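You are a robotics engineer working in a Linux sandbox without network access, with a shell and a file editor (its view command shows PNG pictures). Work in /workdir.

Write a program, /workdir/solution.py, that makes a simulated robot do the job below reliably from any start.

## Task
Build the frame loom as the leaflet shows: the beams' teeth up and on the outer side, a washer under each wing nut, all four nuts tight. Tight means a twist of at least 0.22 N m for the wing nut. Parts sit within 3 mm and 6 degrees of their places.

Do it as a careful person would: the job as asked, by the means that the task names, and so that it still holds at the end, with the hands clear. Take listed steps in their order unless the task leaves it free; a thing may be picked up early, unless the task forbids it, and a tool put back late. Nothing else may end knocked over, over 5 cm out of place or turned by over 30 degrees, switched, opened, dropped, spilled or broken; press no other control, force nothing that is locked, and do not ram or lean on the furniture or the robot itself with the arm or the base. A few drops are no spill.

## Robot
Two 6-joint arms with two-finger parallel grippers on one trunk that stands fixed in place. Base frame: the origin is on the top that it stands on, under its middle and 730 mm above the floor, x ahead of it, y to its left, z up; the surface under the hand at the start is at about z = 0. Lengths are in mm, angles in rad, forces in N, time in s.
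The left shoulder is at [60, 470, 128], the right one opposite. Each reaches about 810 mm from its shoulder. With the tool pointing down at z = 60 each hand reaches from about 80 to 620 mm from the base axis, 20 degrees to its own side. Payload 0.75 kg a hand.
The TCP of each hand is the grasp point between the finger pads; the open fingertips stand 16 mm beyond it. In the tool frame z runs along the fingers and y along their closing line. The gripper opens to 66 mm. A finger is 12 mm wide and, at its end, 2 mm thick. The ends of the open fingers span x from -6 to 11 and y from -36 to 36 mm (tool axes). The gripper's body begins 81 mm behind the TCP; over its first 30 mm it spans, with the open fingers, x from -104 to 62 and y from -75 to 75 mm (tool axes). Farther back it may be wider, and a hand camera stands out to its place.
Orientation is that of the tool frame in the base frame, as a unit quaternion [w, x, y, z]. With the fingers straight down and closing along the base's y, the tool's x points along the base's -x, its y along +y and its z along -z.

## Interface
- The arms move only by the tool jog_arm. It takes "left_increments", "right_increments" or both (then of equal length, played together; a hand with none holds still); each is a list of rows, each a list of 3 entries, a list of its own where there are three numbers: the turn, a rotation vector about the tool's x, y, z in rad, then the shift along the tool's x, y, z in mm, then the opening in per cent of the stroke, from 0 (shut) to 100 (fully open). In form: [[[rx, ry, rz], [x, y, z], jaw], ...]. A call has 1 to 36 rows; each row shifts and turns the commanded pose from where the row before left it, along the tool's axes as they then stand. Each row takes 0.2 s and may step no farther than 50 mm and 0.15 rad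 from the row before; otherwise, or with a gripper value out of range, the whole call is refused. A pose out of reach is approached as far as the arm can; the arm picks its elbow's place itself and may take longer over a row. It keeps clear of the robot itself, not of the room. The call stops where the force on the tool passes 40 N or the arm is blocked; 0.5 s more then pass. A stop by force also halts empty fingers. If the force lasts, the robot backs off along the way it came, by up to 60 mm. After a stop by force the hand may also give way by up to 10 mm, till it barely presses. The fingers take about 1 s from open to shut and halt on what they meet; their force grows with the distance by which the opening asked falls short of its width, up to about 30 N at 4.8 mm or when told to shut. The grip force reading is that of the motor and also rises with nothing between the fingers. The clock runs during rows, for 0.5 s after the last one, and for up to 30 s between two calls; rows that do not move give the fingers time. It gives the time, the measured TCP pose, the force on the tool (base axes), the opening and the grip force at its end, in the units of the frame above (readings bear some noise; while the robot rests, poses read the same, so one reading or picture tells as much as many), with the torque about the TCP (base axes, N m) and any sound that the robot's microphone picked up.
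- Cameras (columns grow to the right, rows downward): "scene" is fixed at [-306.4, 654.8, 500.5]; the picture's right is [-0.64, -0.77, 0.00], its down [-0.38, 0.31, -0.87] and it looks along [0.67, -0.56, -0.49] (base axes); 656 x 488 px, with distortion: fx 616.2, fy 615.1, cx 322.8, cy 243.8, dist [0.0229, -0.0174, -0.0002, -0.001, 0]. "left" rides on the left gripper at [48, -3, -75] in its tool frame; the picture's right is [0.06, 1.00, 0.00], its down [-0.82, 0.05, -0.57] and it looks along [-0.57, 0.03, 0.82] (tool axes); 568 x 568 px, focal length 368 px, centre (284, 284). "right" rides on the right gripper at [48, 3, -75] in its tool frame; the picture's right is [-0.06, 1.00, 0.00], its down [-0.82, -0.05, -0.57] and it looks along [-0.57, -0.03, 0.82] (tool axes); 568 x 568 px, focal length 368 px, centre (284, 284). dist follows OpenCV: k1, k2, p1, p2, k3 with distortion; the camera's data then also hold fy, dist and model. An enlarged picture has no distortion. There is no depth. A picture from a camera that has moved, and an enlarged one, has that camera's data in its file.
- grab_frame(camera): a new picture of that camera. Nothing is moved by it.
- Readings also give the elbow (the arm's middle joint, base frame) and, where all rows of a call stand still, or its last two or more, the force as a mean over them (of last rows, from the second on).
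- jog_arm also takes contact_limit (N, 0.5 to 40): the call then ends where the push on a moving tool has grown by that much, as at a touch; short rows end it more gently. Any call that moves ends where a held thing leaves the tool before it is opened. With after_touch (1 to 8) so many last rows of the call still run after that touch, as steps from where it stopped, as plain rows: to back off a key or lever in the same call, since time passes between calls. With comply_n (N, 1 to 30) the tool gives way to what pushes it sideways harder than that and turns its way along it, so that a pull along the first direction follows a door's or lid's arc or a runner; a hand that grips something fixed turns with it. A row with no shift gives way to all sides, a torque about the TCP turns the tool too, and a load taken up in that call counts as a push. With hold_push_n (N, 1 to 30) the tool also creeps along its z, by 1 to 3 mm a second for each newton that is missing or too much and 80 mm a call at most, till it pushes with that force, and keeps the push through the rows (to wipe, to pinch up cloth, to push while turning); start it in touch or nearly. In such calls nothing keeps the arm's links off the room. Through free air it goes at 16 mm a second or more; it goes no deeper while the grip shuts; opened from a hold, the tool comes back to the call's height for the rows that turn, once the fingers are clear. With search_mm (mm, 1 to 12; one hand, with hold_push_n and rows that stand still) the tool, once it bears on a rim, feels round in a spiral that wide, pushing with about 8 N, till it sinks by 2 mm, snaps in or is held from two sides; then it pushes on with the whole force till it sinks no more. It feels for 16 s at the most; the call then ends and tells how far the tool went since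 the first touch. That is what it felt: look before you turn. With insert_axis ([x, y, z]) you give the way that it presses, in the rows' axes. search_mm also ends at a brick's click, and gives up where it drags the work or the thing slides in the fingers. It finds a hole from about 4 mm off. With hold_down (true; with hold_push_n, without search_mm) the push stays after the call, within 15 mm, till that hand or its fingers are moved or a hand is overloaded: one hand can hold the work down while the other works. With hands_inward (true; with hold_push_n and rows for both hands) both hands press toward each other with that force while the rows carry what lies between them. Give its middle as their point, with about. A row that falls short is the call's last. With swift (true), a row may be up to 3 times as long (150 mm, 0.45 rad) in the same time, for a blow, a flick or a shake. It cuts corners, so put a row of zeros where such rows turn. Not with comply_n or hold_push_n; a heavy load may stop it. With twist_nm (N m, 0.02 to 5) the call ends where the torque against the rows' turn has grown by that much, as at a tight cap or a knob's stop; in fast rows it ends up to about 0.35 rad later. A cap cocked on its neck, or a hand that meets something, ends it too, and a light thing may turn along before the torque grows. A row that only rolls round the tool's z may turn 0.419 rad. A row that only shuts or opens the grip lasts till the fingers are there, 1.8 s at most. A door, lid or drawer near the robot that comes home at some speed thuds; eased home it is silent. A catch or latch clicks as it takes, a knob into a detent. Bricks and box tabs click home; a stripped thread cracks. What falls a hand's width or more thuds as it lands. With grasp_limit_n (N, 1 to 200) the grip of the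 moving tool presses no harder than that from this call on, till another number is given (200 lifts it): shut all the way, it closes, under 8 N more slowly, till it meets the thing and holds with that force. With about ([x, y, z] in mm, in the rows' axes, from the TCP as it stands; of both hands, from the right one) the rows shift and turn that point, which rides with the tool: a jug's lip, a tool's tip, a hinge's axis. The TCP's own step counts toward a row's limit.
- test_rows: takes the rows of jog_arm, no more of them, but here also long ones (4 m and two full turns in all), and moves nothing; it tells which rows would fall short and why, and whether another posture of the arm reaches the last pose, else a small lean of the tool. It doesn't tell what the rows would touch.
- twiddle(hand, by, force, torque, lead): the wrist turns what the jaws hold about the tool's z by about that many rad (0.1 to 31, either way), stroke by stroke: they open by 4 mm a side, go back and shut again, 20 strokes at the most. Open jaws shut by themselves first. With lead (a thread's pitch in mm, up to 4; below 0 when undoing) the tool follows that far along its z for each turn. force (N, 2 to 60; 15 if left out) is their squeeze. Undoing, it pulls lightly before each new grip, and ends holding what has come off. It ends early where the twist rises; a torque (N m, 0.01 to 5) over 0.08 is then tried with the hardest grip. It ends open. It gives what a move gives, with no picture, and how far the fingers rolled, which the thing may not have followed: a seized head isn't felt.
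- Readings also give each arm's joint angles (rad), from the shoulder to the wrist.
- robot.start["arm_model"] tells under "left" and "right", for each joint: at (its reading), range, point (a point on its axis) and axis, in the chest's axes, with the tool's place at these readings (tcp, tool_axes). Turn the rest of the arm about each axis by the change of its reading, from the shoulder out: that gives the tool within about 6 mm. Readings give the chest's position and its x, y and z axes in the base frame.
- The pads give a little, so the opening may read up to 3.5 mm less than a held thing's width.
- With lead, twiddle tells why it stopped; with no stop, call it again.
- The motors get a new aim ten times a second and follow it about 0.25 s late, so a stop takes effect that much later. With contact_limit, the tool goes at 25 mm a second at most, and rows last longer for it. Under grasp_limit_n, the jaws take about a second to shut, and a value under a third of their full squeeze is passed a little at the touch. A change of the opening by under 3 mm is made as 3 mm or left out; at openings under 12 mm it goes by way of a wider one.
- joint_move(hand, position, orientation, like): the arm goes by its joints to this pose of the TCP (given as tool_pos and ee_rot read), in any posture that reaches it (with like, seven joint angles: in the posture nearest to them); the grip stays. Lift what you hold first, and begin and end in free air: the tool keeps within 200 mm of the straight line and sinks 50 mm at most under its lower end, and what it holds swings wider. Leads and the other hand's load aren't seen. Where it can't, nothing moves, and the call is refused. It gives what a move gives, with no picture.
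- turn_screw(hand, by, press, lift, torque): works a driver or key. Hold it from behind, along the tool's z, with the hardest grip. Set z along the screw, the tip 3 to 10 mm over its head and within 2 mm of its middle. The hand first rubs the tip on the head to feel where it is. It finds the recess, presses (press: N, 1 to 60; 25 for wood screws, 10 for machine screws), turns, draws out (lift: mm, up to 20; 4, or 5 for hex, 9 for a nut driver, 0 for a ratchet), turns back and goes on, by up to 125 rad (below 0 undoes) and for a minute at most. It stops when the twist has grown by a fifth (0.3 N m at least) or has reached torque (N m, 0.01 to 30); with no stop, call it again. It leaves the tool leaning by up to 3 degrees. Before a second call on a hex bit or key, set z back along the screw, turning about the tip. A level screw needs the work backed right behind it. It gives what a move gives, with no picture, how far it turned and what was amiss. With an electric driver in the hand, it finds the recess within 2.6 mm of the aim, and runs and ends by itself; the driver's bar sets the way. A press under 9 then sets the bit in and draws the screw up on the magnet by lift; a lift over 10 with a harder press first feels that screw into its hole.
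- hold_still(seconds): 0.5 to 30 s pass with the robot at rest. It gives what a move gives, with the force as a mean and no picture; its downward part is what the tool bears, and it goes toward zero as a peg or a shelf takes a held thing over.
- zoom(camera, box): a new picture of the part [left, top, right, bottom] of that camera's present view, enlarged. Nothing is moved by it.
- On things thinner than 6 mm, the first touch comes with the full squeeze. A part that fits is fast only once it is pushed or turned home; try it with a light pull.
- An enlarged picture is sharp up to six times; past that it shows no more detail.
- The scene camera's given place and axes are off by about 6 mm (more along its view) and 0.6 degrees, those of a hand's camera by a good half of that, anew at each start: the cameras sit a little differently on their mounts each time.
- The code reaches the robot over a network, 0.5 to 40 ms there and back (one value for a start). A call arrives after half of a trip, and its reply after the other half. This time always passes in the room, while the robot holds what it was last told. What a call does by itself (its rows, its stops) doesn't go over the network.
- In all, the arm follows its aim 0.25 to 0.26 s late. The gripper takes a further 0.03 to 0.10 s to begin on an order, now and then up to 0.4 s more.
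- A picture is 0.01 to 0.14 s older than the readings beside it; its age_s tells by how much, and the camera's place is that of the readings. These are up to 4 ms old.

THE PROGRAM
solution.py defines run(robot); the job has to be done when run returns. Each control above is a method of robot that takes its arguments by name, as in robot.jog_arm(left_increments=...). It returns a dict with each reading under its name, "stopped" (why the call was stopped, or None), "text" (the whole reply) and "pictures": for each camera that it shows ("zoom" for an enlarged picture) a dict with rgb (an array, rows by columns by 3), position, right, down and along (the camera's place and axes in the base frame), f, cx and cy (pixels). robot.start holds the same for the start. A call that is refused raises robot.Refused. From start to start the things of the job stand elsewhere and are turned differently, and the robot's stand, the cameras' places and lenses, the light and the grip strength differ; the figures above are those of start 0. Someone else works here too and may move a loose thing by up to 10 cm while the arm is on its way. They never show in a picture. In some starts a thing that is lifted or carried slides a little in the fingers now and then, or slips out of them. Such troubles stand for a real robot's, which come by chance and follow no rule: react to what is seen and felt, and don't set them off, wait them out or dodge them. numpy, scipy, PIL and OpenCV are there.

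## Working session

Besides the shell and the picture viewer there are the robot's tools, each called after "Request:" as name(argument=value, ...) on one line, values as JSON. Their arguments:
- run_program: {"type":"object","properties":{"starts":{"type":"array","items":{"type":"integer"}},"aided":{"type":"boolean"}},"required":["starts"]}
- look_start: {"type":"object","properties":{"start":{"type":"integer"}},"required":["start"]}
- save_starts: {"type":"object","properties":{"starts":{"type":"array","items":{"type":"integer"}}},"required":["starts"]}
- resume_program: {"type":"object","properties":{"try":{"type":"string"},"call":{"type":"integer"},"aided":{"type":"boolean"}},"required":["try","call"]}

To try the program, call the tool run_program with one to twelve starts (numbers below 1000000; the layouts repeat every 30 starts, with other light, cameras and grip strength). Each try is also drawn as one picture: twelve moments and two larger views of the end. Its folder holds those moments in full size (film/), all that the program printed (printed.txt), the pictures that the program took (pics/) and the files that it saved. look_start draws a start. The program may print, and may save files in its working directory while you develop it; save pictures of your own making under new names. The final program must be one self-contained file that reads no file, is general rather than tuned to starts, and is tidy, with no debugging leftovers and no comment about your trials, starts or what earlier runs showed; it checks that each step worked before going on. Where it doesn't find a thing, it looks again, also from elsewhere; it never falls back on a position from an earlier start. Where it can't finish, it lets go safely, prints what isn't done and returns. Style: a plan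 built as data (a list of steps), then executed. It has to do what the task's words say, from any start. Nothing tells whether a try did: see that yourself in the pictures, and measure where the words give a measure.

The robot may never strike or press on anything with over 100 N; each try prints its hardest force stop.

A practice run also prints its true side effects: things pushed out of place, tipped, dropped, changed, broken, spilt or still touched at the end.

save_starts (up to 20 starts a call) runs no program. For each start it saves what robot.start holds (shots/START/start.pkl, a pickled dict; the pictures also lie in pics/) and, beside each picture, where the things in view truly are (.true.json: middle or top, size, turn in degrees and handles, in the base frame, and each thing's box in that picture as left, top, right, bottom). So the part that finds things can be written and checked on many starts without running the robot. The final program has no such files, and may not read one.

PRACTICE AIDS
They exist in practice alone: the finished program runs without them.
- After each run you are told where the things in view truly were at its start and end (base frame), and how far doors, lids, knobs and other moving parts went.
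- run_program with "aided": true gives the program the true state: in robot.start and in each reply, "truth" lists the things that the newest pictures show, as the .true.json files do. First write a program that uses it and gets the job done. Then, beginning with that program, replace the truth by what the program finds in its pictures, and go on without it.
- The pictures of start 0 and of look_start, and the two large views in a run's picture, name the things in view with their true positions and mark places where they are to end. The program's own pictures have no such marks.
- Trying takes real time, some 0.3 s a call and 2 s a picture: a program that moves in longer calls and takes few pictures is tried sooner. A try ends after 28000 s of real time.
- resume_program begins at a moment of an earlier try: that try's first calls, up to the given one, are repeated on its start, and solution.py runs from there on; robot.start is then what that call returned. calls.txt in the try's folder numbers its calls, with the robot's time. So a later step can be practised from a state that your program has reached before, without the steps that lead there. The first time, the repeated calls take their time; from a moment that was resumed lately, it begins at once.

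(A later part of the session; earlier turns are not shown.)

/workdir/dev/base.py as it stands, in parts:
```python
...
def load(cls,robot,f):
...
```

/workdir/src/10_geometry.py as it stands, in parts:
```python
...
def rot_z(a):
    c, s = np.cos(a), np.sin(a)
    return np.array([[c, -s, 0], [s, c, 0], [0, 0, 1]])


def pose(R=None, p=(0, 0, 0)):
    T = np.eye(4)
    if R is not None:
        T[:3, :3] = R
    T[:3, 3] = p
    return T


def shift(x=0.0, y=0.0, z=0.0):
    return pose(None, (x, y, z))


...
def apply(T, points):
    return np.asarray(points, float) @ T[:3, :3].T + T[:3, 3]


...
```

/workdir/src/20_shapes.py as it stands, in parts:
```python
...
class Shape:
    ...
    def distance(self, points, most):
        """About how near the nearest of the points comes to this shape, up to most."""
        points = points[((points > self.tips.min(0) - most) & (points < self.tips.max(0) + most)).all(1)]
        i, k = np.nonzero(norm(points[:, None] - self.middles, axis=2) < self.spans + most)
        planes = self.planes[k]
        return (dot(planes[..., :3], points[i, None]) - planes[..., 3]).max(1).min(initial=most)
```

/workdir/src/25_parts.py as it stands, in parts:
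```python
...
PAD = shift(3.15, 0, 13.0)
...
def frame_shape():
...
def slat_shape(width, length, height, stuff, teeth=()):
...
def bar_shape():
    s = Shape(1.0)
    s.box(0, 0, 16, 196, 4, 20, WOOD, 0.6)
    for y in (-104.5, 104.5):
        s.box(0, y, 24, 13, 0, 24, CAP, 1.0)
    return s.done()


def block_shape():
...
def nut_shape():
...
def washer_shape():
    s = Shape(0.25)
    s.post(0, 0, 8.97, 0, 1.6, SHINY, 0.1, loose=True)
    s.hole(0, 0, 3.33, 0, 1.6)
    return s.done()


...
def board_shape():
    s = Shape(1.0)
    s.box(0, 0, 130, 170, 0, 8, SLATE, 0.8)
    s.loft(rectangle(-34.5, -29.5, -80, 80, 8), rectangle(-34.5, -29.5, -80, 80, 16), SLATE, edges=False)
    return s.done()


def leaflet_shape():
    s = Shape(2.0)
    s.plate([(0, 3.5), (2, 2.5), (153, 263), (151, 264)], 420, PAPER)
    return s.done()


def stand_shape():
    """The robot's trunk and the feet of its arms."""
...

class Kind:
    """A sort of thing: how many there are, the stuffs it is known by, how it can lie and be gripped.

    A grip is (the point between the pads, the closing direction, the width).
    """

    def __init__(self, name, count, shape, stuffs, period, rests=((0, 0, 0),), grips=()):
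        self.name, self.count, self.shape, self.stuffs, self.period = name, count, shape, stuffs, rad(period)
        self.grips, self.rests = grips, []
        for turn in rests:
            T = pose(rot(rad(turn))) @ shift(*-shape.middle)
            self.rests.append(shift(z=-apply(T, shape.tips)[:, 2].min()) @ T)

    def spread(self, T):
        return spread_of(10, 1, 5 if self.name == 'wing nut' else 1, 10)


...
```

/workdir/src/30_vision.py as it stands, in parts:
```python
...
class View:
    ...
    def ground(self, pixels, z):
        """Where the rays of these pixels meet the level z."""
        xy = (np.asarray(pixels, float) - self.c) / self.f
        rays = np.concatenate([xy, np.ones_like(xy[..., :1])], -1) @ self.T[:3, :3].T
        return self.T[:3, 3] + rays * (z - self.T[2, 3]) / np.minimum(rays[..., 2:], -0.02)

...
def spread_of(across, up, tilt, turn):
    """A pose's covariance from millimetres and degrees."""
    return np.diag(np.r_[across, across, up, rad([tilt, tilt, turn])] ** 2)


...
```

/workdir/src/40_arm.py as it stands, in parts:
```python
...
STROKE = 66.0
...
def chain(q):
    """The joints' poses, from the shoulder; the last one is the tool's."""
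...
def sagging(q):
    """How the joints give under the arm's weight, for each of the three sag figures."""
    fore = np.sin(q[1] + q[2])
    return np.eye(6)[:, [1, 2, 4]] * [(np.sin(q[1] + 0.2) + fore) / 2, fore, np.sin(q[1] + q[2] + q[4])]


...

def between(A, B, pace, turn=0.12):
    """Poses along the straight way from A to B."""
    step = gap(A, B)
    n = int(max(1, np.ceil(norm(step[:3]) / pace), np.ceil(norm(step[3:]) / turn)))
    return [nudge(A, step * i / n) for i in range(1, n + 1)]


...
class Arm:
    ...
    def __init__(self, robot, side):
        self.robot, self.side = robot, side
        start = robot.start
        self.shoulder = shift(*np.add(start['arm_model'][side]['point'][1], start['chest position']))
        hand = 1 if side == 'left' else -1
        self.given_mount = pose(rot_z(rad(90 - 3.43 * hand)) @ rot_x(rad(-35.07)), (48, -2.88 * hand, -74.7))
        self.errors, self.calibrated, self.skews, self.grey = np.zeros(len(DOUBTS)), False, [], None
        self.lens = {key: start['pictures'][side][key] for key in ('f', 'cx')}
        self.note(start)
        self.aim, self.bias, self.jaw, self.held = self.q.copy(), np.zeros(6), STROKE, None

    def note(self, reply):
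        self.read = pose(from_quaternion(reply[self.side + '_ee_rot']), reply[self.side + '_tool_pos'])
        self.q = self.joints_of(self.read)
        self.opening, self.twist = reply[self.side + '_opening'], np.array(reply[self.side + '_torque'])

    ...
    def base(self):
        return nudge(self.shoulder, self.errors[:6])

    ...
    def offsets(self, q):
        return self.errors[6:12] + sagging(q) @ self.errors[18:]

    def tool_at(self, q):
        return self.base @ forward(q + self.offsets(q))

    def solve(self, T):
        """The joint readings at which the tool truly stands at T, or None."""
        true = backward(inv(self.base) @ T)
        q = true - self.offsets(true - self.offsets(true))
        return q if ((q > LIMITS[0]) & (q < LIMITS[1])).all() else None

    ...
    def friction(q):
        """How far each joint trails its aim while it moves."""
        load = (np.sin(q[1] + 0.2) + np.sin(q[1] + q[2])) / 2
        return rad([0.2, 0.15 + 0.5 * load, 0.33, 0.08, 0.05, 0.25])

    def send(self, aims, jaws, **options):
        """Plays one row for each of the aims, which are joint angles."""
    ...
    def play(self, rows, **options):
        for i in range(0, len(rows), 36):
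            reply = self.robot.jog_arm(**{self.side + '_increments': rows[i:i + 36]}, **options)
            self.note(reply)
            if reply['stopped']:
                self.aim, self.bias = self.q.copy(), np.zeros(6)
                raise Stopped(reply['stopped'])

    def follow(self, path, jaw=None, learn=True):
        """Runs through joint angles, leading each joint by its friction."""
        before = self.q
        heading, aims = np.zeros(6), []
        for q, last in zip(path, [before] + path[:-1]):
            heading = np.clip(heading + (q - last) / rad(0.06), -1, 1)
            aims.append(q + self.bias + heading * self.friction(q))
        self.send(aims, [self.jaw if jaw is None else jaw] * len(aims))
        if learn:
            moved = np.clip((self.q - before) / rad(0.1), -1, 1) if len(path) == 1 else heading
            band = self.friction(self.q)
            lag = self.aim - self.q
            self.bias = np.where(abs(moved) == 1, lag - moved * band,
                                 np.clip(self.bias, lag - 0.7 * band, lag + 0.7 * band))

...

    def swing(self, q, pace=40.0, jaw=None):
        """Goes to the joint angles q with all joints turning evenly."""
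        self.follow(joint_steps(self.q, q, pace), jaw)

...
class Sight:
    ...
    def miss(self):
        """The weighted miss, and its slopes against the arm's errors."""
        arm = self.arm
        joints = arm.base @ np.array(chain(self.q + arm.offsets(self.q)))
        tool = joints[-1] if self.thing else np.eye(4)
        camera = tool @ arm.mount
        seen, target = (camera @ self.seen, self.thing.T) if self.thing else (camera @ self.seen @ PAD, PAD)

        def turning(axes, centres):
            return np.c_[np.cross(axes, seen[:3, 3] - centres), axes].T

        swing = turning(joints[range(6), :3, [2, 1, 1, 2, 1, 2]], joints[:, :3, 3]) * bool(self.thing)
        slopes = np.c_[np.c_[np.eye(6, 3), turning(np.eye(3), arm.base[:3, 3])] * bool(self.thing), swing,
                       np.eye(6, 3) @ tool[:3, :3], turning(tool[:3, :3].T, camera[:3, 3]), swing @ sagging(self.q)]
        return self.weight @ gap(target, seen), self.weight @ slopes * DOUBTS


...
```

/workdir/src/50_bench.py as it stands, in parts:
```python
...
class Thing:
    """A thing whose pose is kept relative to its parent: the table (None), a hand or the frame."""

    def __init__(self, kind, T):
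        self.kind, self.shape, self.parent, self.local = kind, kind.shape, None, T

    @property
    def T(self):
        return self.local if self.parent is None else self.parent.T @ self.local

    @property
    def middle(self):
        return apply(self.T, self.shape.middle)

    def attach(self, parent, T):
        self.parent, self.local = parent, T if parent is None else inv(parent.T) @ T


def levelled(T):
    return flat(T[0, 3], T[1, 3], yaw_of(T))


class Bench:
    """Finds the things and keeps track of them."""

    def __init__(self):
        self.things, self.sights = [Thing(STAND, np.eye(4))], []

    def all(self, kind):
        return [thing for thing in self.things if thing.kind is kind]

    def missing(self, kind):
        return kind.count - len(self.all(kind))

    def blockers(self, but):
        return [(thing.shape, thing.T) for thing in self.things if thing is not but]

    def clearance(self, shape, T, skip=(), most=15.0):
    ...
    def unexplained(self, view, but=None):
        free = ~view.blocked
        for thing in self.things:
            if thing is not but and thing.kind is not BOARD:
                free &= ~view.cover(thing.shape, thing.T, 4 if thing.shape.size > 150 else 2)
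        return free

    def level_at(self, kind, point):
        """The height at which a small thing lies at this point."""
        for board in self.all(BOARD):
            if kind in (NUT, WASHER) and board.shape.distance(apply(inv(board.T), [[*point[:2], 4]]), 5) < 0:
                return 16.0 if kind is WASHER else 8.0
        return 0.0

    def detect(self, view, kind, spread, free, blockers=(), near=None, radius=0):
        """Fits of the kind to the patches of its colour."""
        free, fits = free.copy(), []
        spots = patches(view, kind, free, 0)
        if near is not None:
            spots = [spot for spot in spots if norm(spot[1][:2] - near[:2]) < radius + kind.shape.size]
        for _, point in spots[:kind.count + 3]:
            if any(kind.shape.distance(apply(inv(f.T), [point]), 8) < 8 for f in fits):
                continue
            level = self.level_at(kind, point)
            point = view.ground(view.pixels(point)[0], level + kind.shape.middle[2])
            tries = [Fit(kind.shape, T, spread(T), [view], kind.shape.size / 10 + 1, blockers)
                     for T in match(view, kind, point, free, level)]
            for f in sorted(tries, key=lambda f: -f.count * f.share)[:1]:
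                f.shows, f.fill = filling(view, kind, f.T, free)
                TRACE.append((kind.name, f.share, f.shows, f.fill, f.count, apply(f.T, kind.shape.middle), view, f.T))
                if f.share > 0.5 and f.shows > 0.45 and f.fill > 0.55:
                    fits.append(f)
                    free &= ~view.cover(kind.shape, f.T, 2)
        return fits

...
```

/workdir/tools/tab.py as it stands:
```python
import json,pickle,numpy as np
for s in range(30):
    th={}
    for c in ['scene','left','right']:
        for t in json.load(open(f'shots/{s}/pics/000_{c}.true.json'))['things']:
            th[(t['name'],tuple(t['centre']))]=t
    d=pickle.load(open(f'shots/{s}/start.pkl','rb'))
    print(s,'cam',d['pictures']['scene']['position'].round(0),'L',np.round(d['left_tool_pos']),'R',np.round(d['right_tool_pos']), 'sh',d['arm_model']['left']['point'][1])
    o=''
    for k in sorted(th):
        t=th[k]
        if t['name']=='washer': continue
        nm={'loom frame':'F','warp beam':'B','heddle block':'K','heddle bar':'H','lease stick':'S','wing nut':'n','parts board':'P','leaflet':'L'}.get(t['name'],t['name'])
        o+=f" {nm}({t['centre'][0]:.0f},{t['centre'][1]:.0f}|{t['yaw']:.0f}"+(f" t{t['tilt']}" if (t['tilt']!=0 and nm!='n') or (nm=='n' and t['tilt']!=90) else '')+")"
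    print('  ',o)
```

View /workdir/start0/pics/000_scene.png

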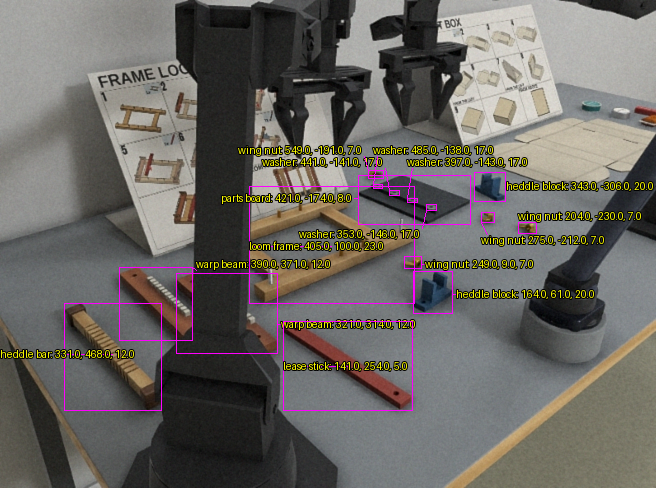

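```bash
cd /workdir; ls runs/013_start24 runs/013_start24/fits runs/013_start24/pics | head -80; cat runs/013_start24/log.txt | cut -c1-200; python tools/tab.py 2>&1 | head -50
```

```text
runs/013_start24:
calls.txt
film
film.png
fits
log.txt
pics
printed.txt
solution.py
state_beam.pkl
state_survey.pkl

runs/013_start24/fits:
0093.jpg
0101.jpg
0110.jpg
0115.jpg
0131.jpg
0147.jpg
0163.jpg
0171.jpg
0177.jpg
0178.jpg
0222.jpg
0223.jpg
0261.jpg
0262.jpg
0305.jpg
0306.jpg
0319.jpg

runs/013_start24/pics:
000_left.json
000_left.png
000_right.json
000_right.png
000_scene.json
000_scene.png
006_left.json
006_left.png
011_left.json
011_left.png
014_left.json
014_left.png
018_left.json
018_left.png
022_left.json
022_left.png
025_left.json
025_left.png
029_left.json
029_left.png
033_left.json
033_left.png
036_left.json
036_left.png
040_left.json
040_left.png
043_left.json
043_left.png
047_left.json
047_left.png
051_left.json
051_left.png
054_left.json
054_left.png
060_right.json
060_right.png
065_right.json
065_right.png
068_right.json
068_right.png
072_right.json
072_right.png
076_right.json
076_right.png
079_right.json
079_right.png
083_right.json
083_right.png
90 t140 SAVED survey
90 t140 missing []
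93 t149 measure washer share 1.00 211 [2.28 -1.20 -4.16 0.17 0.61 -2.23]
97 t153 grip error (0.9 1.0 3.1|0.3 0.2 -0.1)
98 t154 opening 16.80 18
101 t156 measure washer share 0.89 164 [0.09 -0.11 1.31 0.89 2.23 -0.00]
101 t156 in hand (2.3 -0.1 9.2|3.5 -177.3 2.1)
110 t163 measure washer share 0.13 34 [0.20 0.45 0.02 -0.01 0.02 0.88]
115 t168 measure washer share 0.09 28 [0.51 0.70 -0.25 0.01 0.01 0.63]
119 t171 pinch 0.30 tip z 1.03 opening 0.00
121 t173 lifted 0.00
131 t179 measure washer share 0.08 26 [-2.81 -0.21 -0.18 -0.01 -0.01 -0.00]
135 t183 pinch -1.50 tip z 0.52 opening 0.00
137 t184 lifted 0.00
147 t191 measure washer share 0.08 23 [2.92 0.59 -0.36 0.00 -0.01 -0.00]
151 t194 pinch -3 tip z 0.77 opening 0.00
153 t196 lifted 0.00
163 t206 measure warp beam share 0.76 424 [0.56 1.39 -1.37 1.24 0.30 0.33]
167 t209 grip error (-0.4 1.2 0.6|0.3 0.0 -0.1)
168 t210 opening 29.00 30
171 t212 measure warp beam share 0.72 303 [0.34 0.08 -0.10 0.66 -0.24 0.15]
171 t212 SAVED beam
177 t223 measure frame share 1.00 82 [-0.61 0.18 -0.16 -0.04 -0.01 0.02]
178 t223 measure warp beam share 0.62 261 [0.03 0.11 -0.63 1.83 0.23 -0.07]
178 t223 in hand (2.7 0.2 18.6|127.0 -127.0 0.9)
186 t230 peck beam off 2.29 [-0.84 2.13 4.93 0.00 0.52 -0.14] -> [-1.32 2.57 -1.64 0.12 0.42 -0.08] F [-0.70 1.80 7.90] open 29.00
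194 t237 peck beam off 1.33 [1.12 -0.73 2.58 0.35 0.27 0.32] -> [0.43 -1.68 -1.83 0.14 0.41 0.27] F [-0.80 -0.50 10.60] open 29.00
202 t243 peck beam off 1.35 [1.19 0.63 1.79 -0.31 -0.50 0.09] -> [-0.14 0.12 -4.85 -0.37 -0.24 -0.44] F [-0.10 -1.20 0.90] open 29.00
210 t250 peck beam off 0.48 [0.03 -0.47 1.47 -0.03 -0.05 0.08] -> [-0.14 0.19 -4.45 0.14 0.08 -0.54] F [0.20 -0.20 0.70] open 29.00
218 t257 peck beam off 0.99 [-0.92 -0.36 0.47 -0.45 0.56 0.15] -> [-2.09 -0.96 -1.45 -0.52 0.68 -0.78] F [-3.40 3.40 2.80] open 29.00
222 t259 measure frame share 1.00 79 [-0.06 0.29 -0.02 -0.00 -0.00 -0.06]
223 t259 measure warp beam share 0.63 265 [-0.06 -0.16 0.06 0.36 0.35 -0.07]
223 t259 in hand (2.6 0.4 18.5|-127.3 127.1 -0.9)
227 t263 peck beam off 1.40 [-1.30 -0.53 2.81 -0.26 -0.06 0.06] -> [-0.09 1.39 -1.59 -0.11 -0.05 -0.33] F [-1.80 1.00 7.50] open 29.00
235 t270 peck beam off 1.01 [1.01 -0.02 4.88 -0.11 0.04 -0.16] -> [2.89 0.22 -0.50 -0.15 -0.40 0.61] F [0.00 0.00 -0.60] open 29.00
243 t276 peck beam off 1.54 [0.56 1.43 -0.36 0.26 0.16 -0.32] -> [-0.83 -0.05 -4.94 0.16 0.18 -0.35] F [-0.50 1.10 1.20] open 29.00
251 t283 peck beam off 1.07 [1.06 0.13 3.45 0.47 0.02 0.07] -> [0.58 0.15 -0.90 0.15 0.40 0.48] F [0.20 0.10 1.80] open 29.00
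257 t289 peck beam off 0.49 [0.49 0.01 1.28 0.01 0.05 -0.07] -> [-0.20 -0.37 -3.81 0.03 0.07 -0.23] F [0.70 -0.50 0.10] open 29.00
261 t291 measure frame share 0.99 82 [-0.07 -0.02 0.12 -0.02 0.01 -0.03]
262 t291 measure warp beam share 0.62 263 [0.08 0.27 0.26 -0.08 0.42 0.00]
262 t291 in hand (2.7 0.1 18.3|-127.1 126.9 -1.4)
270 t298 peck beam off 0.70 [-0.61 -0.34 -1.38 -0.22 -0.45 -0.17] -> [-0.84 -0.39 -5.75 0.11 -0.68 0.04] F [-2.20 1.70 0.20] open 29.00
277 t304 peck beam off 2.38 [-0.43 2.34 2.17 -0.41 0.25 -0.07] -> [-3.03 -1.02 -1.28 -1.15 0.75 -0.93] F [-0.90 -0.20 0.40] open 29.00
285 t310 peck beam off 1.53 [1.53 -0.16 -0.69 0.40 -0.13 0.17] -> [-1.32 -2.27 -4.61 -0.10 0.60 -0.24] F [-1.40 -0.70 1.30] open 29.00
293 t317 peck beam off 0.26 [0.25 -0.07 1.82 -0.30 0.01 -0.17] -> [0.28 0.09 -0.59 -0.51 0.15 -0.09] F [0.90 0.90 2.80] open 29.00
301 t324 peck beam off 2.27 [2.07 -0.94 1.17 0.19 0.10 0.17] -> [0.94 -2.07 -1.32 0.08 0.12 0.16] F [-3.00 0.80 6.70] open 29.00
305 t326 measure frame share 1.00 80 [0.90 -0.78 -0.12 -0.01 -0.01 -0.11]
306 t326 measure warp beam share 0.61 259 [-0.22 0.12 -0.00 0.24 0.24 0.10]
306 t326 in hand (2.5 -0.0 18.2|-126.7 126.8 -1.4)
314 t332 peck beam off 1.36 [0.52 1.25 -0.77 0.53 -0.28 0.04] -> [-0.06 0.38 -3.67 0.09 -0.13 -0.23] F [0.80 -0.50 1.30] open 29.00
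315 t335 home (-0.0 0.9 0.9|0.2 0.1 -0.2)
319 t338 measure warp beam share 0.72 353 [0.27 -0.20 -0.29 -0.22 0.21 -0.06]
0 cam [-306.  655.  500.] L [327. 134. 212.] R [342. -81. 211.] sh [60.0, 470.0, 0.0]
    H(331,468|92) K(164,61|94) K(343,-306|170) S(141,254|-85) F(405,100|-92) P(421,-174|-86) B(321,314|-90) B(390,371|-90) n(204,-230|175) n(249,9|92) n(275,-212|120) n(549,-191|-97)
1 cam [129. 823. 688.] L [292. 201. 312.] R [342. -84. 239.] sh [60.0, 470.0, 0.0]
    H(358,476|66) K(199,16|-13) K(202,-67|84) L(635,98|-91) S(122,204|164) F(372,112|-94) P(410,-160|-90) B(399,312|-87) B(502,377|83) n(254,-219|10) n(296,-125|-48) n(389,-75|178)
2 cam [ -17.  -32. 1396.] L [319. 152. 269.] R [275. -87. 275.] sh [60.0, 470.0, 0.0]
    H(470,463|-113) K(201,-178|-124) K(239,174|-73) S(107,163|-126) F(388,82|-94) P(410,-160|-90) B(391,291|-82) B(415,367|-87) n(168,-55|-119) n(197,-107|58) n(279,-261|-147) n(468,-255|28)
3 cam [ 103.  322. 1037.] L [276. 223. 320.] R [348. -49. 211.] sh [60.0, 470.0, 0.0]
    H(366,518|97) K(141,-48|-164) K(195,66|38) S(172,228|41) F(382,146|91) P(410,-110|-90) B(419,359|-93) B(453,432|-88) n(239,-208|6) n(285,-110|116) n(290,-175|98) n(533,-174|-149)
4 cam [  59.   95. 1016.] L [322. 267. 237.] R [346. -59. 211.] sh [60.0, 470.0, 0.0]
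    H(304,499|-95) K(81,-110|-106) K(180,-82|-72) S(133,82|-82) F(367,141|-89) P(373,-146|-95) B(242,344|-89) B(348,420|-84) n(211,4|-149) n(232,-56|87) n(250,-203|-67) n(373,-197|-171)
5 cam [ -15. -669.  398.] L [330. 257. 280.] R [285. -34. 211.] sh [60.0, 470.0, 0.0]
    H(394,474|124) K(208,-67|163) K(618,-169|-81) S(121,195|1) F(379,117|85) P(377,-167|-105) B(223,201|-174) B(391,346|100) n(141,-80|132) n(149,9|-41) n(228,-202|-28) n(501,-248|36)
6 cam [ -16.  161. 1020.] L [337. 248. 214.] R [281. -61. 267.] sh [60.0, 470.0, 0.0]
    H(462,443|89) K(225,-263|-5) K(254,-83|-156) S(116,188|-152) F(353,128|-96) P(408,-165|-93) B(372,321|-90) B(390,371|-90) n(146,-10|76) n(185,51|-80) n(299,-242|53) n(363,-271|160)
7 cam [ 156. -732.  314.] L [287. 209. 312.] R [346. -64. 211.] sh [60.0, 470.0, 0.0]
    H(372,424|-84) K(140,-75|-27) K(218,11|-46) S(162,278|-164) F(381,114|-92) P(410,-160|-90) B(372,356|-89) B(472,301|-90) n(236,-138|-19) n(303,-137|-86) n(321,-81|171) n(441,-244|-25)
8 cam [  41.  317. 1007.] L [377. 179. 211.] R [343. -80. 234.] sh [60.0, 470.0, 0.0]
    H(425,477|88) K(217,-245|179) K(225,-83|129) L(631,100|-91) S(124,30|22) F(389,99|-92) P(422,-150|-100) B(230,287|-4) B(424,396|-99) n(298,-192|18) n(402,-210|15) n(557,-189|109)
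9 cam [  76.  336. 1039.] L [322. 146. 212.] R [280. -62. 267.] sh [60.0, 470.0, 0.0]
    H(392,486|-96) K(166,201|33) K(193,37|-93) L(632,87|-91) S(243,198|2) F(404,103|-93) P(361,-154|-93) B(379,294|-92) B(407,374|-88) n(194,-88|-17) n(264,93|9 t121) n(532,-190|-7)
10 cam [  44.  244. 1035.] L [307. 175. 269.] R [338. -97. 211.] sh [60.0, 470.0, 0.0]
    H(333,474|-69) K(116,139|-4) K(214,-39|30) L(625,23|-89) S(193,159|-169) F(396,110|-88) P(413,-132|-85) B(423,305|-87) B(458,381|-95) n(243,-136|-45) n(256,88|-111) n(269,-247|-105)
11 cam [ -76. -504. 1171.] L [326. 137. 244.] R [340. -90. 211.] sh [60.0, 470.0, 0.0]
    H(431,453|91) K(161,-113|-170) K(659,-179|110) S(137,84|159) F(383,101|-87) P(412,-166|-92) B(310,315|-84) B(379,392|-90) n(292,-180|-119) n(377,-77|-13) n(491,-176|44) n(496,-285|154)
12 cam [-1.000e+00  1.750e+02  1.004e+03] L [324. 141. 212.] R [ 326. -135.  240.] sh [60.0, 470.0, 0.0]
    H(304,441|-84) K(153,-4|31) K(235,-208|98) S(192,217|8) F(374,100|-94) P(425,-146|-88) B(370,376|-92) B(401,311|-92) n(175,-91|-167) n(186,-159|156) n(357,-257|99) n(523,-161|-174)
13 cam [ 108.  151. 1038.] L [365. 205. 212.] R [ 325. -134.  212.] sh [60.0, 470.0, 0.0]
    H(384,431|-94) K(257,-172|-163) K(328,-315|-93) S(186,86|-19) F(363,79|-88) P(410,-160|-90) B(330,305|79) B(390,371|-90) n(160,-10|-92) n(199,-59|22) n(289,-238|-35) n(536,-183|-18)
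14 cam [ -37.   56. 1030.] L [340. 244. 251.] R [350. -42. 210.] sh [60.0, 470.0, 0.0]
    H(336,482|-79) K(133,0|62) K(264,155|88) S(132,282|-47) F(396,214|-88) P(412,-60|-99) B(257,570|90) B(402,407|-93) n(226,28|-169) n(248,-140|28) n(473,-93|-129) n(486,-180|27)
15 cam [-348. -462.  343.] L [338. 246. 253.] R [339. -91. 211.] sh [60.0, 470.0, 0.0]
    H(406,508|-106) K(131,-214|-164) K(402,-230|-152) S(64,169|5) F(293,152|-84) P(369,-107|-82) B(337,359|86) B(428,422|-86) n(153,-147|83) n(278,-152|-110) n(401,-115|108) n(463,-128|-86 t79)
16 cam [ -93. -362.  725.] L [310. 282. 341.] R [344. -73. 210.] sh [60.0, 470.0, 0.0]
    H(384,542|111) K(87,57|-19) K(239,-37|-13) S(135,278|-139) F(348,164|-81) P(376,-147|-98) B(338,369|-89) B(377,435|-83) n(94,-86|173) n(129,-120|-27) n(211,-155|19) n(315,-68|-2 t80)
17 cam [  94.  -73. 1047.] L [312. 167. 259.] R [342. -76. 211.] sh [60.0, 470.0, 0.0]
    H(353,460|69) K(176,-38|-152) K(218,98|60) S(195,296|-138) F(393,123|-92) P(345,-140|-65) B(390,309|-90) B(395,361|-88) n(152,48|118) n(185,-236|168) n(429,-272|30) n(543,-195|107)
18 cam [ 101.  141. 1094.] L [319. 271. 256.] R [348. -47. 210.] sh [60.0, 470.0, 0.0]
    H(313,472|75) K(163,-26|-22) K(228,25|-176) S(205,189|-4) F(397,94|-98) P(339,-164|-96) B(343,337|-97) B(490,397|179) n(197,93|-140) n(447,-288|-35) n(529,-274|-30) n(571,-198|-62)
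19 cam [   8.  185. 1044.] L [322. 143. 212.] R [280. -63. 251.] sh [60.0, 470.0, 0.0]
    H(500,469|66) K(235,-140|45) K(504,-290|-10) S(265,400|75) F(394,126|-89) P(389,-149|-80) B(198,203|3) B(390,309|-90) n(196,-52|31) n(226,-254|-36) n(333,-84|-107 t110) n(352,-238|173)
20 cam [ 118.  213. 1027.] L [355. 220. 233.] R [341. -82. 211.] sh [60.0, 470.0, 0.0]
    H(412,421|-92) K(110,54|142) K(259,10|-146) S(157,272|99) F(416,133|-92) P(394,-115|-99) B(345,480|83) B(372,367|-88) n(192,-233|-50) n(197,-142|-98) n(237,-108|24) n(438,-176|-45)
21 cam [  1. 453. 902.] L [366. 200. 212.] R [344. -76. 210.] sh [60.0, 470.0, 0.0]
    H(389,424|-81) K(126,-145|-90) K(377,-284|7) L(622,95|-88) S(162,56|-61) F(395,104|-90) P(378,-153|-102) B(332,307|-86) B(526,363|-91) n(209,-83|150) n(254,-108|-99) n(552,-154|-115)
22 cam [ -33.  131. 1014.] L [315. 161. 273.] R [339. -92. 211.] sh [60.0, 470.0, 0.0]
    H(361,460|-105) K(114,22|138) K(253,-277|-115) S(148,225|-35) F(378,88|-84) P(410,-160|-90) B(360,301|-92) B(371,372|-91) n(239,72|90) n(303,-142|-3) n(354,-222|-122) n(454,-268|-155)
23 cam [-291. -464.  422.] L [304. 289. 300.] R [286.  -8. 210.] sh [60.0, 470.0, 0.0]
    H(340,439|-102) K(189,-138|24) K(246,-196|-16) S(123,254|141) F(354,160|-97) P(351,-95|-91) B(348,359|-90) B(493,514|85) n(115,97|180) n(171,-39|-60) n(366,-173|78) n(467,-105|59)
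24 cam [-279. -498.  366.] L [288. 206. 287.] R [ 336. -104.  245.] sh [60.0, 470.0, 0.0]
    H(406,447|-80) K(122,-116|84) K(276,-264|-52) S(184,60|-170) F(402,106|-86) P(434,-158|-93) B(393,320|-90) B(440,374|-94) n(202,-103|112) n(243,-125|-95) n(263,16|-78) n(381,-79|-155 t130)
```

```bash
cd /workdir; python - <<'E'
import cv2,numpy as np
ims=[cv2.resize(cv2.imread(f'runs/013_start24/fits/{n}.jpg'),(400,400)) for n in ('0093','0101','0110','0115')]
cv2.imwrite('tmp/a.jpg',np.hstack(ims))
E
grep -n -i "washer" runs/013_start24/printed.txt | head; sed -n 100,112p runs/013_start24/calls.txt | cut -c1-200
```

```text
100 155.5 s jog_arm
101 155.6 s zoom
102 156.9 s jog_arm
103 157.7 s jog_arm
104 158.4 s jog_arm
105 159.1 s jog_arm
106 159.9 s jog_arm
107 161.0 s jog_arm
108 162.1 s jog_arm
109 162.9 s jog_arm
110 162.9 s zoom
111 163.7 s jog_arm
112 166.0 s jog_arm
```

View /workdir/tmp/a.jpg

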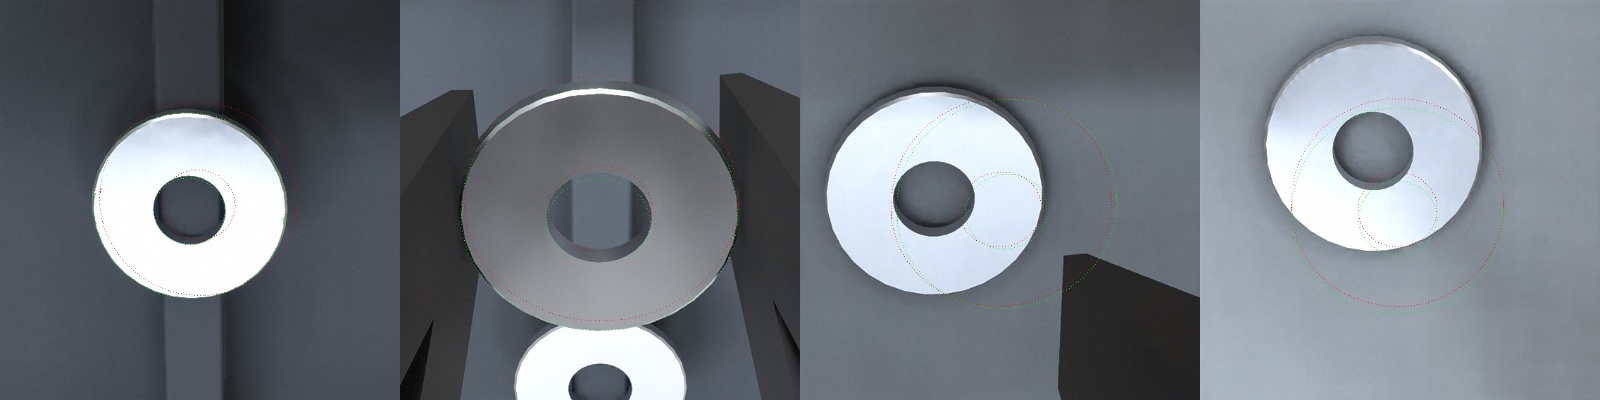

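```bash
cd /workdir; cp -r src tmp/src_v1; python - <<'E'
import re
p='src/40_arm.py'; s=open(p).read()
s=s.replace("""        self.aim, self.bias, self.jaw, self.held = self.q.copy(), np.zeros(6), STROKE, None
""","""        self.aim, self.bias, self.way = self.q.copy(), np.zeros(6), np.zeros(6)
        self.jaw, self.held = STROKE, None
""")
s=s.replace("""    def solve(self, T):
        \"\"\"The joint readings""","""    def slopes(self, q, point):
        \"\"\"How each joint shifts and turns what is at this point.\"\"\"
        joints = self.base @ np.array(chain(q + self.offsets(q)))
        return turning(joints[range(6), :3, [2, 1, 1, 2, 1, 2]], joints[:, :3, 3], point)

    def solve(self, T):
        \"\"\"The joint readings""")
s=s.replace("""def between(A, B, pace, turn=0.12):""","""def turning(axes, centres, point):
    return np.c_[np.cross(axes, point - centres), axes].T


def between(A, B, pace, turn=0.12):""")
s=s.replace("""                self.aim, self.bias = self.q.copy(), np.zeros(6)
""","""                self.aim, self.bias, self.way = self.q.copy(), np.zeros(6), np.zeros(6)
""")
s=s.replace("""        self.send(aims, [self.jaw if jaw is None else jaw] * len(aims))
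        if learn:""","""        self.way = heading
        self.send(aims, [self.jaw if jaw is None else jaw] * len(aims))
        if learn:""")
s=s.replace("""    def swing(self, q, pace=40.0, jaw=None):""","""    def creep(self, T, point, pace=4.0):
        \"\"\"A short, exact step of the tool's point: no big joint turns back, the wrist makes up for them.\"\"\"
        weights = np.array([1, 1, 0.5, 25, 25, 80])
        miss = gap(self.T @ shift(*point), T @ shift(*point))
        slopes = self.slopes(self.q, apply(self.T, point))
        free = np.ones(6, bool)
        for _ in range(4):
            step = np.linalg.lstsq(slopes * free * weights[:, None], miss * weights, rcond=None)[0] * free
            free[:3] &= step[:3] * self.way[:3] >= 0
        way = np.where(abs(step) > rad(0.02), np.sign(step), self.way)
        wound = self.aim + (way - self.way) * self.friction(self.q)
        self.way, n = way, int(norm(miss[:3]) / pace) + 1
        self.send([wound + step * i / n for i in range(1, n + 1)], [self.jaw] * n)
        note('  creep', miss * [1, 1, 1, 57.3, 57.3, 57.3], '->', gap(self.T @ shift(*point), T @ shift(*point)) * [1, 1, 1, 57.3, 57.3, 57.3], 'lag', deg(self.aim - self.q), way.astype(int))

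    def swing(self, q, pace=40.0, jaw=None):""")
old=s[s.index("        joints = arm.base @ np.array(chain(self.q + arm.offsets(self.q)))\n        tool = joints"):s.index("        return self.weight @ gap(target, seen)")]
new='''        tool = arm.tool_at(self.q) if self.thing else np.eye(4)
        camera = tool @ arm.mount
        seen, target = (camera @ self.seen, self.thing.T) if self.thing else (camera @ self.seen @ PAD, PAD)
        at = seen[:3, 3]
        swing = arm.slopes(self.q, at) * bool(self.thing)
        slopes = np.c_[np.c_[np.eye(6, 3), turning(np.eye(3), arm.base[:3, 3], at)] * bool(self.thing), swing,
                       np.eye(6, 3) @ tool[:3, :3], turning(tool[:3, :3].T, camera[:3, 3], at), swing @ sagging(self.q)]
'''
s=s.replace(old,new)
open(p,'w').write(s)
E
cat dev/t28.py; ls shots | head -40; ls shots/0 shots/0/pics; python -c "
import json;d=json.load(open('shots/9/pics/000_scene.true.json'));print(json.dumps(d)[:1500])"
```

```text
exec(open('/workdir/dev/base.py').read())
def prepare(st,verbose=True):
    run=f'012_start{st}';truth,start=pickle.load(open(f'runs/{run}/truth.pkl','rb'))
    class R: pass
    R.start=start;b=Bench();A={};V={};t=time.time()
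    for side in ('left','right'):
        a=A[side]=Arm(R,side);a.grey=loadviews(run,'survey',a)[0].grey
        V[side]=loadviews(run,'survey',a);b.sight_fingers(a,V[side])
        for v in V[side]: b.sight_marks(a,v,(FRAME,STICK,BAR) if side=='left' else (BOARD,FRAME,STICK))
    res=calibrate(b.sights)
    if verbose: print(st,'%.1fs'%(time.time()-t),[round(x[1],2) for x in TRACE if x[0]=='finger'][-2:],' '.join('%s%.0f'%(s.thing.kind.name[:1] if s.thing else '\nF',r) for s,r in zip(b.sights,res)))
    return b,A,[A[s].place(v) for s in A for v in V[s]],truth
if __name__=='__main__':
  for st in map(int,sys.argv[1:]):
    b,A,V,truth=prepare(st,False);t=time.time();TRACE.clear();b.find_leaflet(V);print('%.2f'%TRACE[0][1],TRACE[0][2][:2,3],end=' ');b.gather(V);print(st,'%.1fs'%(time.time()-t),end=' ')
    for t in b.things[1:]:
        g=min([u for u in truth if u['name'].endswith(t.kind.name)] or [dict(centre=(0,0,0),yaw=0)],key=lambda u:norm(t.middle-u['centre']));print(t.kind.name.split()[-1][:3],*(t.middle-g['centre']).round().astype(int),'/%d'%round(deg(wrap(yaw_of(t.T)-rad(g['yaw'])))),end='; ')
    print('MISSING',[k.name for k in KINDS if b.missing(k)])
0
1
10
11
12
13
14
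15
16
17
18
19
2
20
21
22
23
24
25
26
27
28
29
3
4
5
6
7
8
9
shots/0:
pics
start.pkl

shots/0/pics:
000_left.json
000_left.png
000_left.true.json
000_right.json
000_right.png
000_right.true.json
000_scene.json
000_scene.png
000_scene.true.json
{"time_s": 0.0, "things": [{"name": "loom frame", "centre": [404.0, 103.0, 23.0], "size": [300.0, 198.0, 45.0], "yaw": -93.0, "tilt": 0, "foot_top_z": [0.0, 45.0], "box": [209, 142, 407, 314]}, {"name": "warp beam", "centre": [379.0, 294.0, 12.0], "size": [30.0, 210.0, 23.0], "yaw": -92.0, "tilt": 0, "foot_top_z": [0.0, 23.0], "box": [194, 253, 267, 353]}, {"name": "warp beam", "centre": [407.0, 374.0, 12.0], "size": [30.0, 210.0, 23.0], "yaw": -88.0, "tilt": 0, "foot_top_z": [0.0, 23.0], "box": [144, 272, 234, 372]}, {"name": "washer", "centre": [296.0, -119.0, 17.0], "size": [18.0, 18.0, 2.0], "yaw": 87.0, "tilt": 0, "foot_top_z": [16.0, 18.0], "box": [433, 189, 443, 198]}, {"name": "washer", "centre": [340.0, -121.0, 17.0], "size": [18.0, 18.0, 2.0], "yaw": 87.0, "tilt": 0, "foot_top_z": [16.0, 18.0], "box": [417, 172, 427, 181]}, {"name": "washer", "centre": [384.0, -123.0, 17.0], "size": [18.0, 18.0, 2.0], "yaw": 87.0, "tilt": 0, "foot_top_z": [16.0, 18.0], "box": [402, 155, 412, 164]}, {"name": "washer", "centre": [428.0, -126.0, 17.0], "size": [18.0, 18.0, 2.0], "yaw": 87.0, "tilt": 0, "foot_top_z": [16.0, 18.0], "box": [387, 140, 397, 148]}, {"name": "heddle block", "centre": [166.0, 201.0, 20.0], "size": [64.0, 20.0, 40.0], "yaw": 33.0, "tilt": 0, "foot_top_z": [0.0, 40.0], "box": [336, 350, 375, 373]}, {"name": "heddle block", "centre": [193.0, 37.0, 20.0], "size": [64.0, 20.0, 40.0], "yaw": -93.0, "tilt": 0, "foot_top_z": [0.0, 40.0], "box": [397, 274, 431, 305]}, 
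```

```bash
cd /workdir; python - <<'E'
p='src/25_parts.py'; s=open(p).read()
a=s.index('class Kind:')
s=s[:a]+'''class Grip:
    """A point of a thing, the closing direction and the width there, and where on the pads it is to lie."""

    def __init__(self, point, axis, width, pad=PAD):
        self.point, self.axis, self.width, self.pad = np.array(point, float), axis, width, pad


class Kind:
    """A sort of thing: how many there are, the stuffs it is known by, how it can lie and be gripped.

    The first grip is the one it is mounted with; the second serves when it lies on its side.
    """

    def __init__(self, name, count, shape, stuffs, period, rests=((0, 0, 0),), grips=()):
        self.name, self.count, self.shape, self.stuffs, self.period = name, count, shape, stuffs, rad(period)
        self.grips = grips
        self.rests = [grounded(shape, pose(rot(rad(turn))) @ shift(*-shape.middle)) for turn in rests]

    def spread(self, T):
        return spread_of(10, 1, 5 if self is NUT else 1, 10)


def lowest(shape, T):
    return apply(T, shape.tips)[:, 2].min()


def grounded(shape, T):
    return shift(z=-lowest(shape, T)) @ T


FRAME = Kind('frame', 1, frame_shape(), [WOOD, BRASS], 360, grips=[Grip((-15, y, 9), EY, 28) for y in (-85, 85)])
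WARP_BEAM = Kind('warp beam', 2, slat_shape(30, 210, 15, BEAM, range(-54, 55, 9)), [BEAM], 360,
                 grips=[Grip((0, 0, 6.5), EX, 30)])
STICK = Kind('lease stick', 1, slat_shape(20, 200, 9, RED), [RED], 180, grips=[Grip((0, 0, 4.3), EX, 20)])
BAR = Kind('heddle bar', 1, bar_shape(), [WOOD, CAP], 180, grips=[Grip((0, 0, 10), EX, 16)])
BLOCK = Kind('heddle block', 2, block_shape(), [BLUE], 360, [(0, 0, 0), (90, 0, 0)],
             [Grip((0, 0, 15), EY, 20), Grip((0, 0, 25), EX, 32)])
NUT = Kind('wing nut', 4, nut_shape(), [BRASS], 360, [(0, 0, 0), (90, 0, 0)],
           [Grip((0, 0, 4.7), EY, 14, shift(0.6, 0, 13)), Grip((0, 0, 12), EX, 35)])
WASHER = Kind('washer', 4, washer_shape(), [SHINY], 1, grips=[Grip((0, 0, 0.8), EX, 18)])
BOARD = Kind('parts board', 1, board_shape(), [SLATE], 180)
LEAFLET = Kind('leaflet', 1, leaflet_shape(), [PAPER], 360)
STAND = Kind('stand', 1, stand_shape(), [DARK], 360)
KINDS = [FRAME, BOARD, WARP_BEAM, STICK, BAR, BLOCK, NUT, WASHER]
'''
open(p,'w').write(s)

p='src/50_bench.py'; s=open(p).read()
s=s.replace("""        self.kind, self.shape, self.parent, self.local = kind, kind.shape, None, T
""","""        self.kind, self.shape, self.parent, self.local, self.lost = kind, kind.shape, None, T, False
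""")
s=s.replace("""    def attach(self, parent, T):
        self.parent, self.local = parent, T if parent is None else inv(parent.T) @ T
""","""    @property
    def upright(self):
        return self.T[2, 2] > 0.8

    @property
    def known(self):
        return not (self.lost or getattr(self.parent, 'lost', False))

    def attach(self, parent, T):
        self.parent, self.local = parent, T if parent is None else inv(parent.T) @ T

    def footprints(self):
        return [outline_of(apply(self.T, points))
                for points in (self.shape.corners if self.kind is STAND else [self.shape.tips])]


def outline_of(points, rim=0.0):
    \"\"\"The convex outline of the points on the table, with a rim.\"\"\"
    around = rim * np.array([rot_z(a)[0, :2] for a in np.arange(8) * np.pi / 4])
    return cv2.convexHull((points[:, None, :2] + around).reshape(-1, 2).astype(np.float32))[:, 0]
""")
s=s.replace("""        return kind.count - len(self.all(kind))

    def blockers(self, but):
        return [(thing.shape, thing.T) for thing in self.things if thing is not but]
""","""        return kind.count - sum(not thing.lost for thing in self.all(kind))

    def blockers(self, but):
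        return [(thing.shape, thing.T) for thing in self.things if thing is not but and thing.known]

    def floor_plan(self, skip, reserved):
        \"\"\"A function that tells how far points are from the things, the reserved outlines and the border.\"\"\"
        corner, free = np.array(FLOOR[0]), np.zeros(np.ptp(FLOOR, axis=0)[::-1] // 2, np.uint8)
        free[1:-1, 1:-1] = 1
        for outline in [o for thing in self.things if thing is not skip for o in thing.footprints()] + list(reserved):
            cv2.fillConvexPoly(free, ((outline - corner) / 2).round().astype(np.int32), 0)
        distances = 2 * cv2.distanceTransform(free, cv2.DIST_L2, 5)

        def spare(points):
            i = np.clip((points[..., :2] - corner) / 2, 0, np.array(free.shape[::-1]) - 1).round().astype(int)
            return distances[i[..., 1], i[..., 0]]

        return spare
""")
s=s.replace("""            if thing is not but and thing.kind is not BOARD:
""","""            if thing is not but and thing.known and thing.kind is not BOARD:
""")
a=s.index("    def level_at(self"); b=s.index("    def detect(self")
s=s[:a]+'''    def level_at(self, kind, view, pixel):
        """The height at which a thing lies that shows at this pixel."""
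        def borne(level, rim):
            point = view.ground(pixel, level + kind.shape.middle[2]) * [1, 1, 0] + (level - 1) * EZ
            return any(thing.known and thing.kind in (FRAME, BOARD, WARP_BEAM)
                       and thing.shape.distance(apply(inv(thing.T), [point]), 20) < rim
                       and thing.shape.distance(apply(inv(thing.T), [point + 3 * EZ]), 20) > 0.5
                       for thing in self.things)

        if kind is WASHER and any(abs(apply(inv(board.T), view.ground(pixel, 17))[:2] + [32, 0]).dot([1, 0]) < 9
                                  for board in self.all(BOARD)):
            pass
        return 0.0

'''+s[b:]
open('tmp/50_partial.py','w').write(s)
E
sed -n '/def level_at/,/return 0.0/p' src/50_bench.py
```

```text
    def level_at(self, kind, point):
        """The height at which a small thing lies at this point."""
        for board in self.all(BOARD):
            if kind in (NUT, WASHER) and board.shape.distance(apply(inv(board.T), [[*point[:2], 4]]), 5) < 0:
                return 16.0 if kind is WASHER else 8.0
        return 0.0
```

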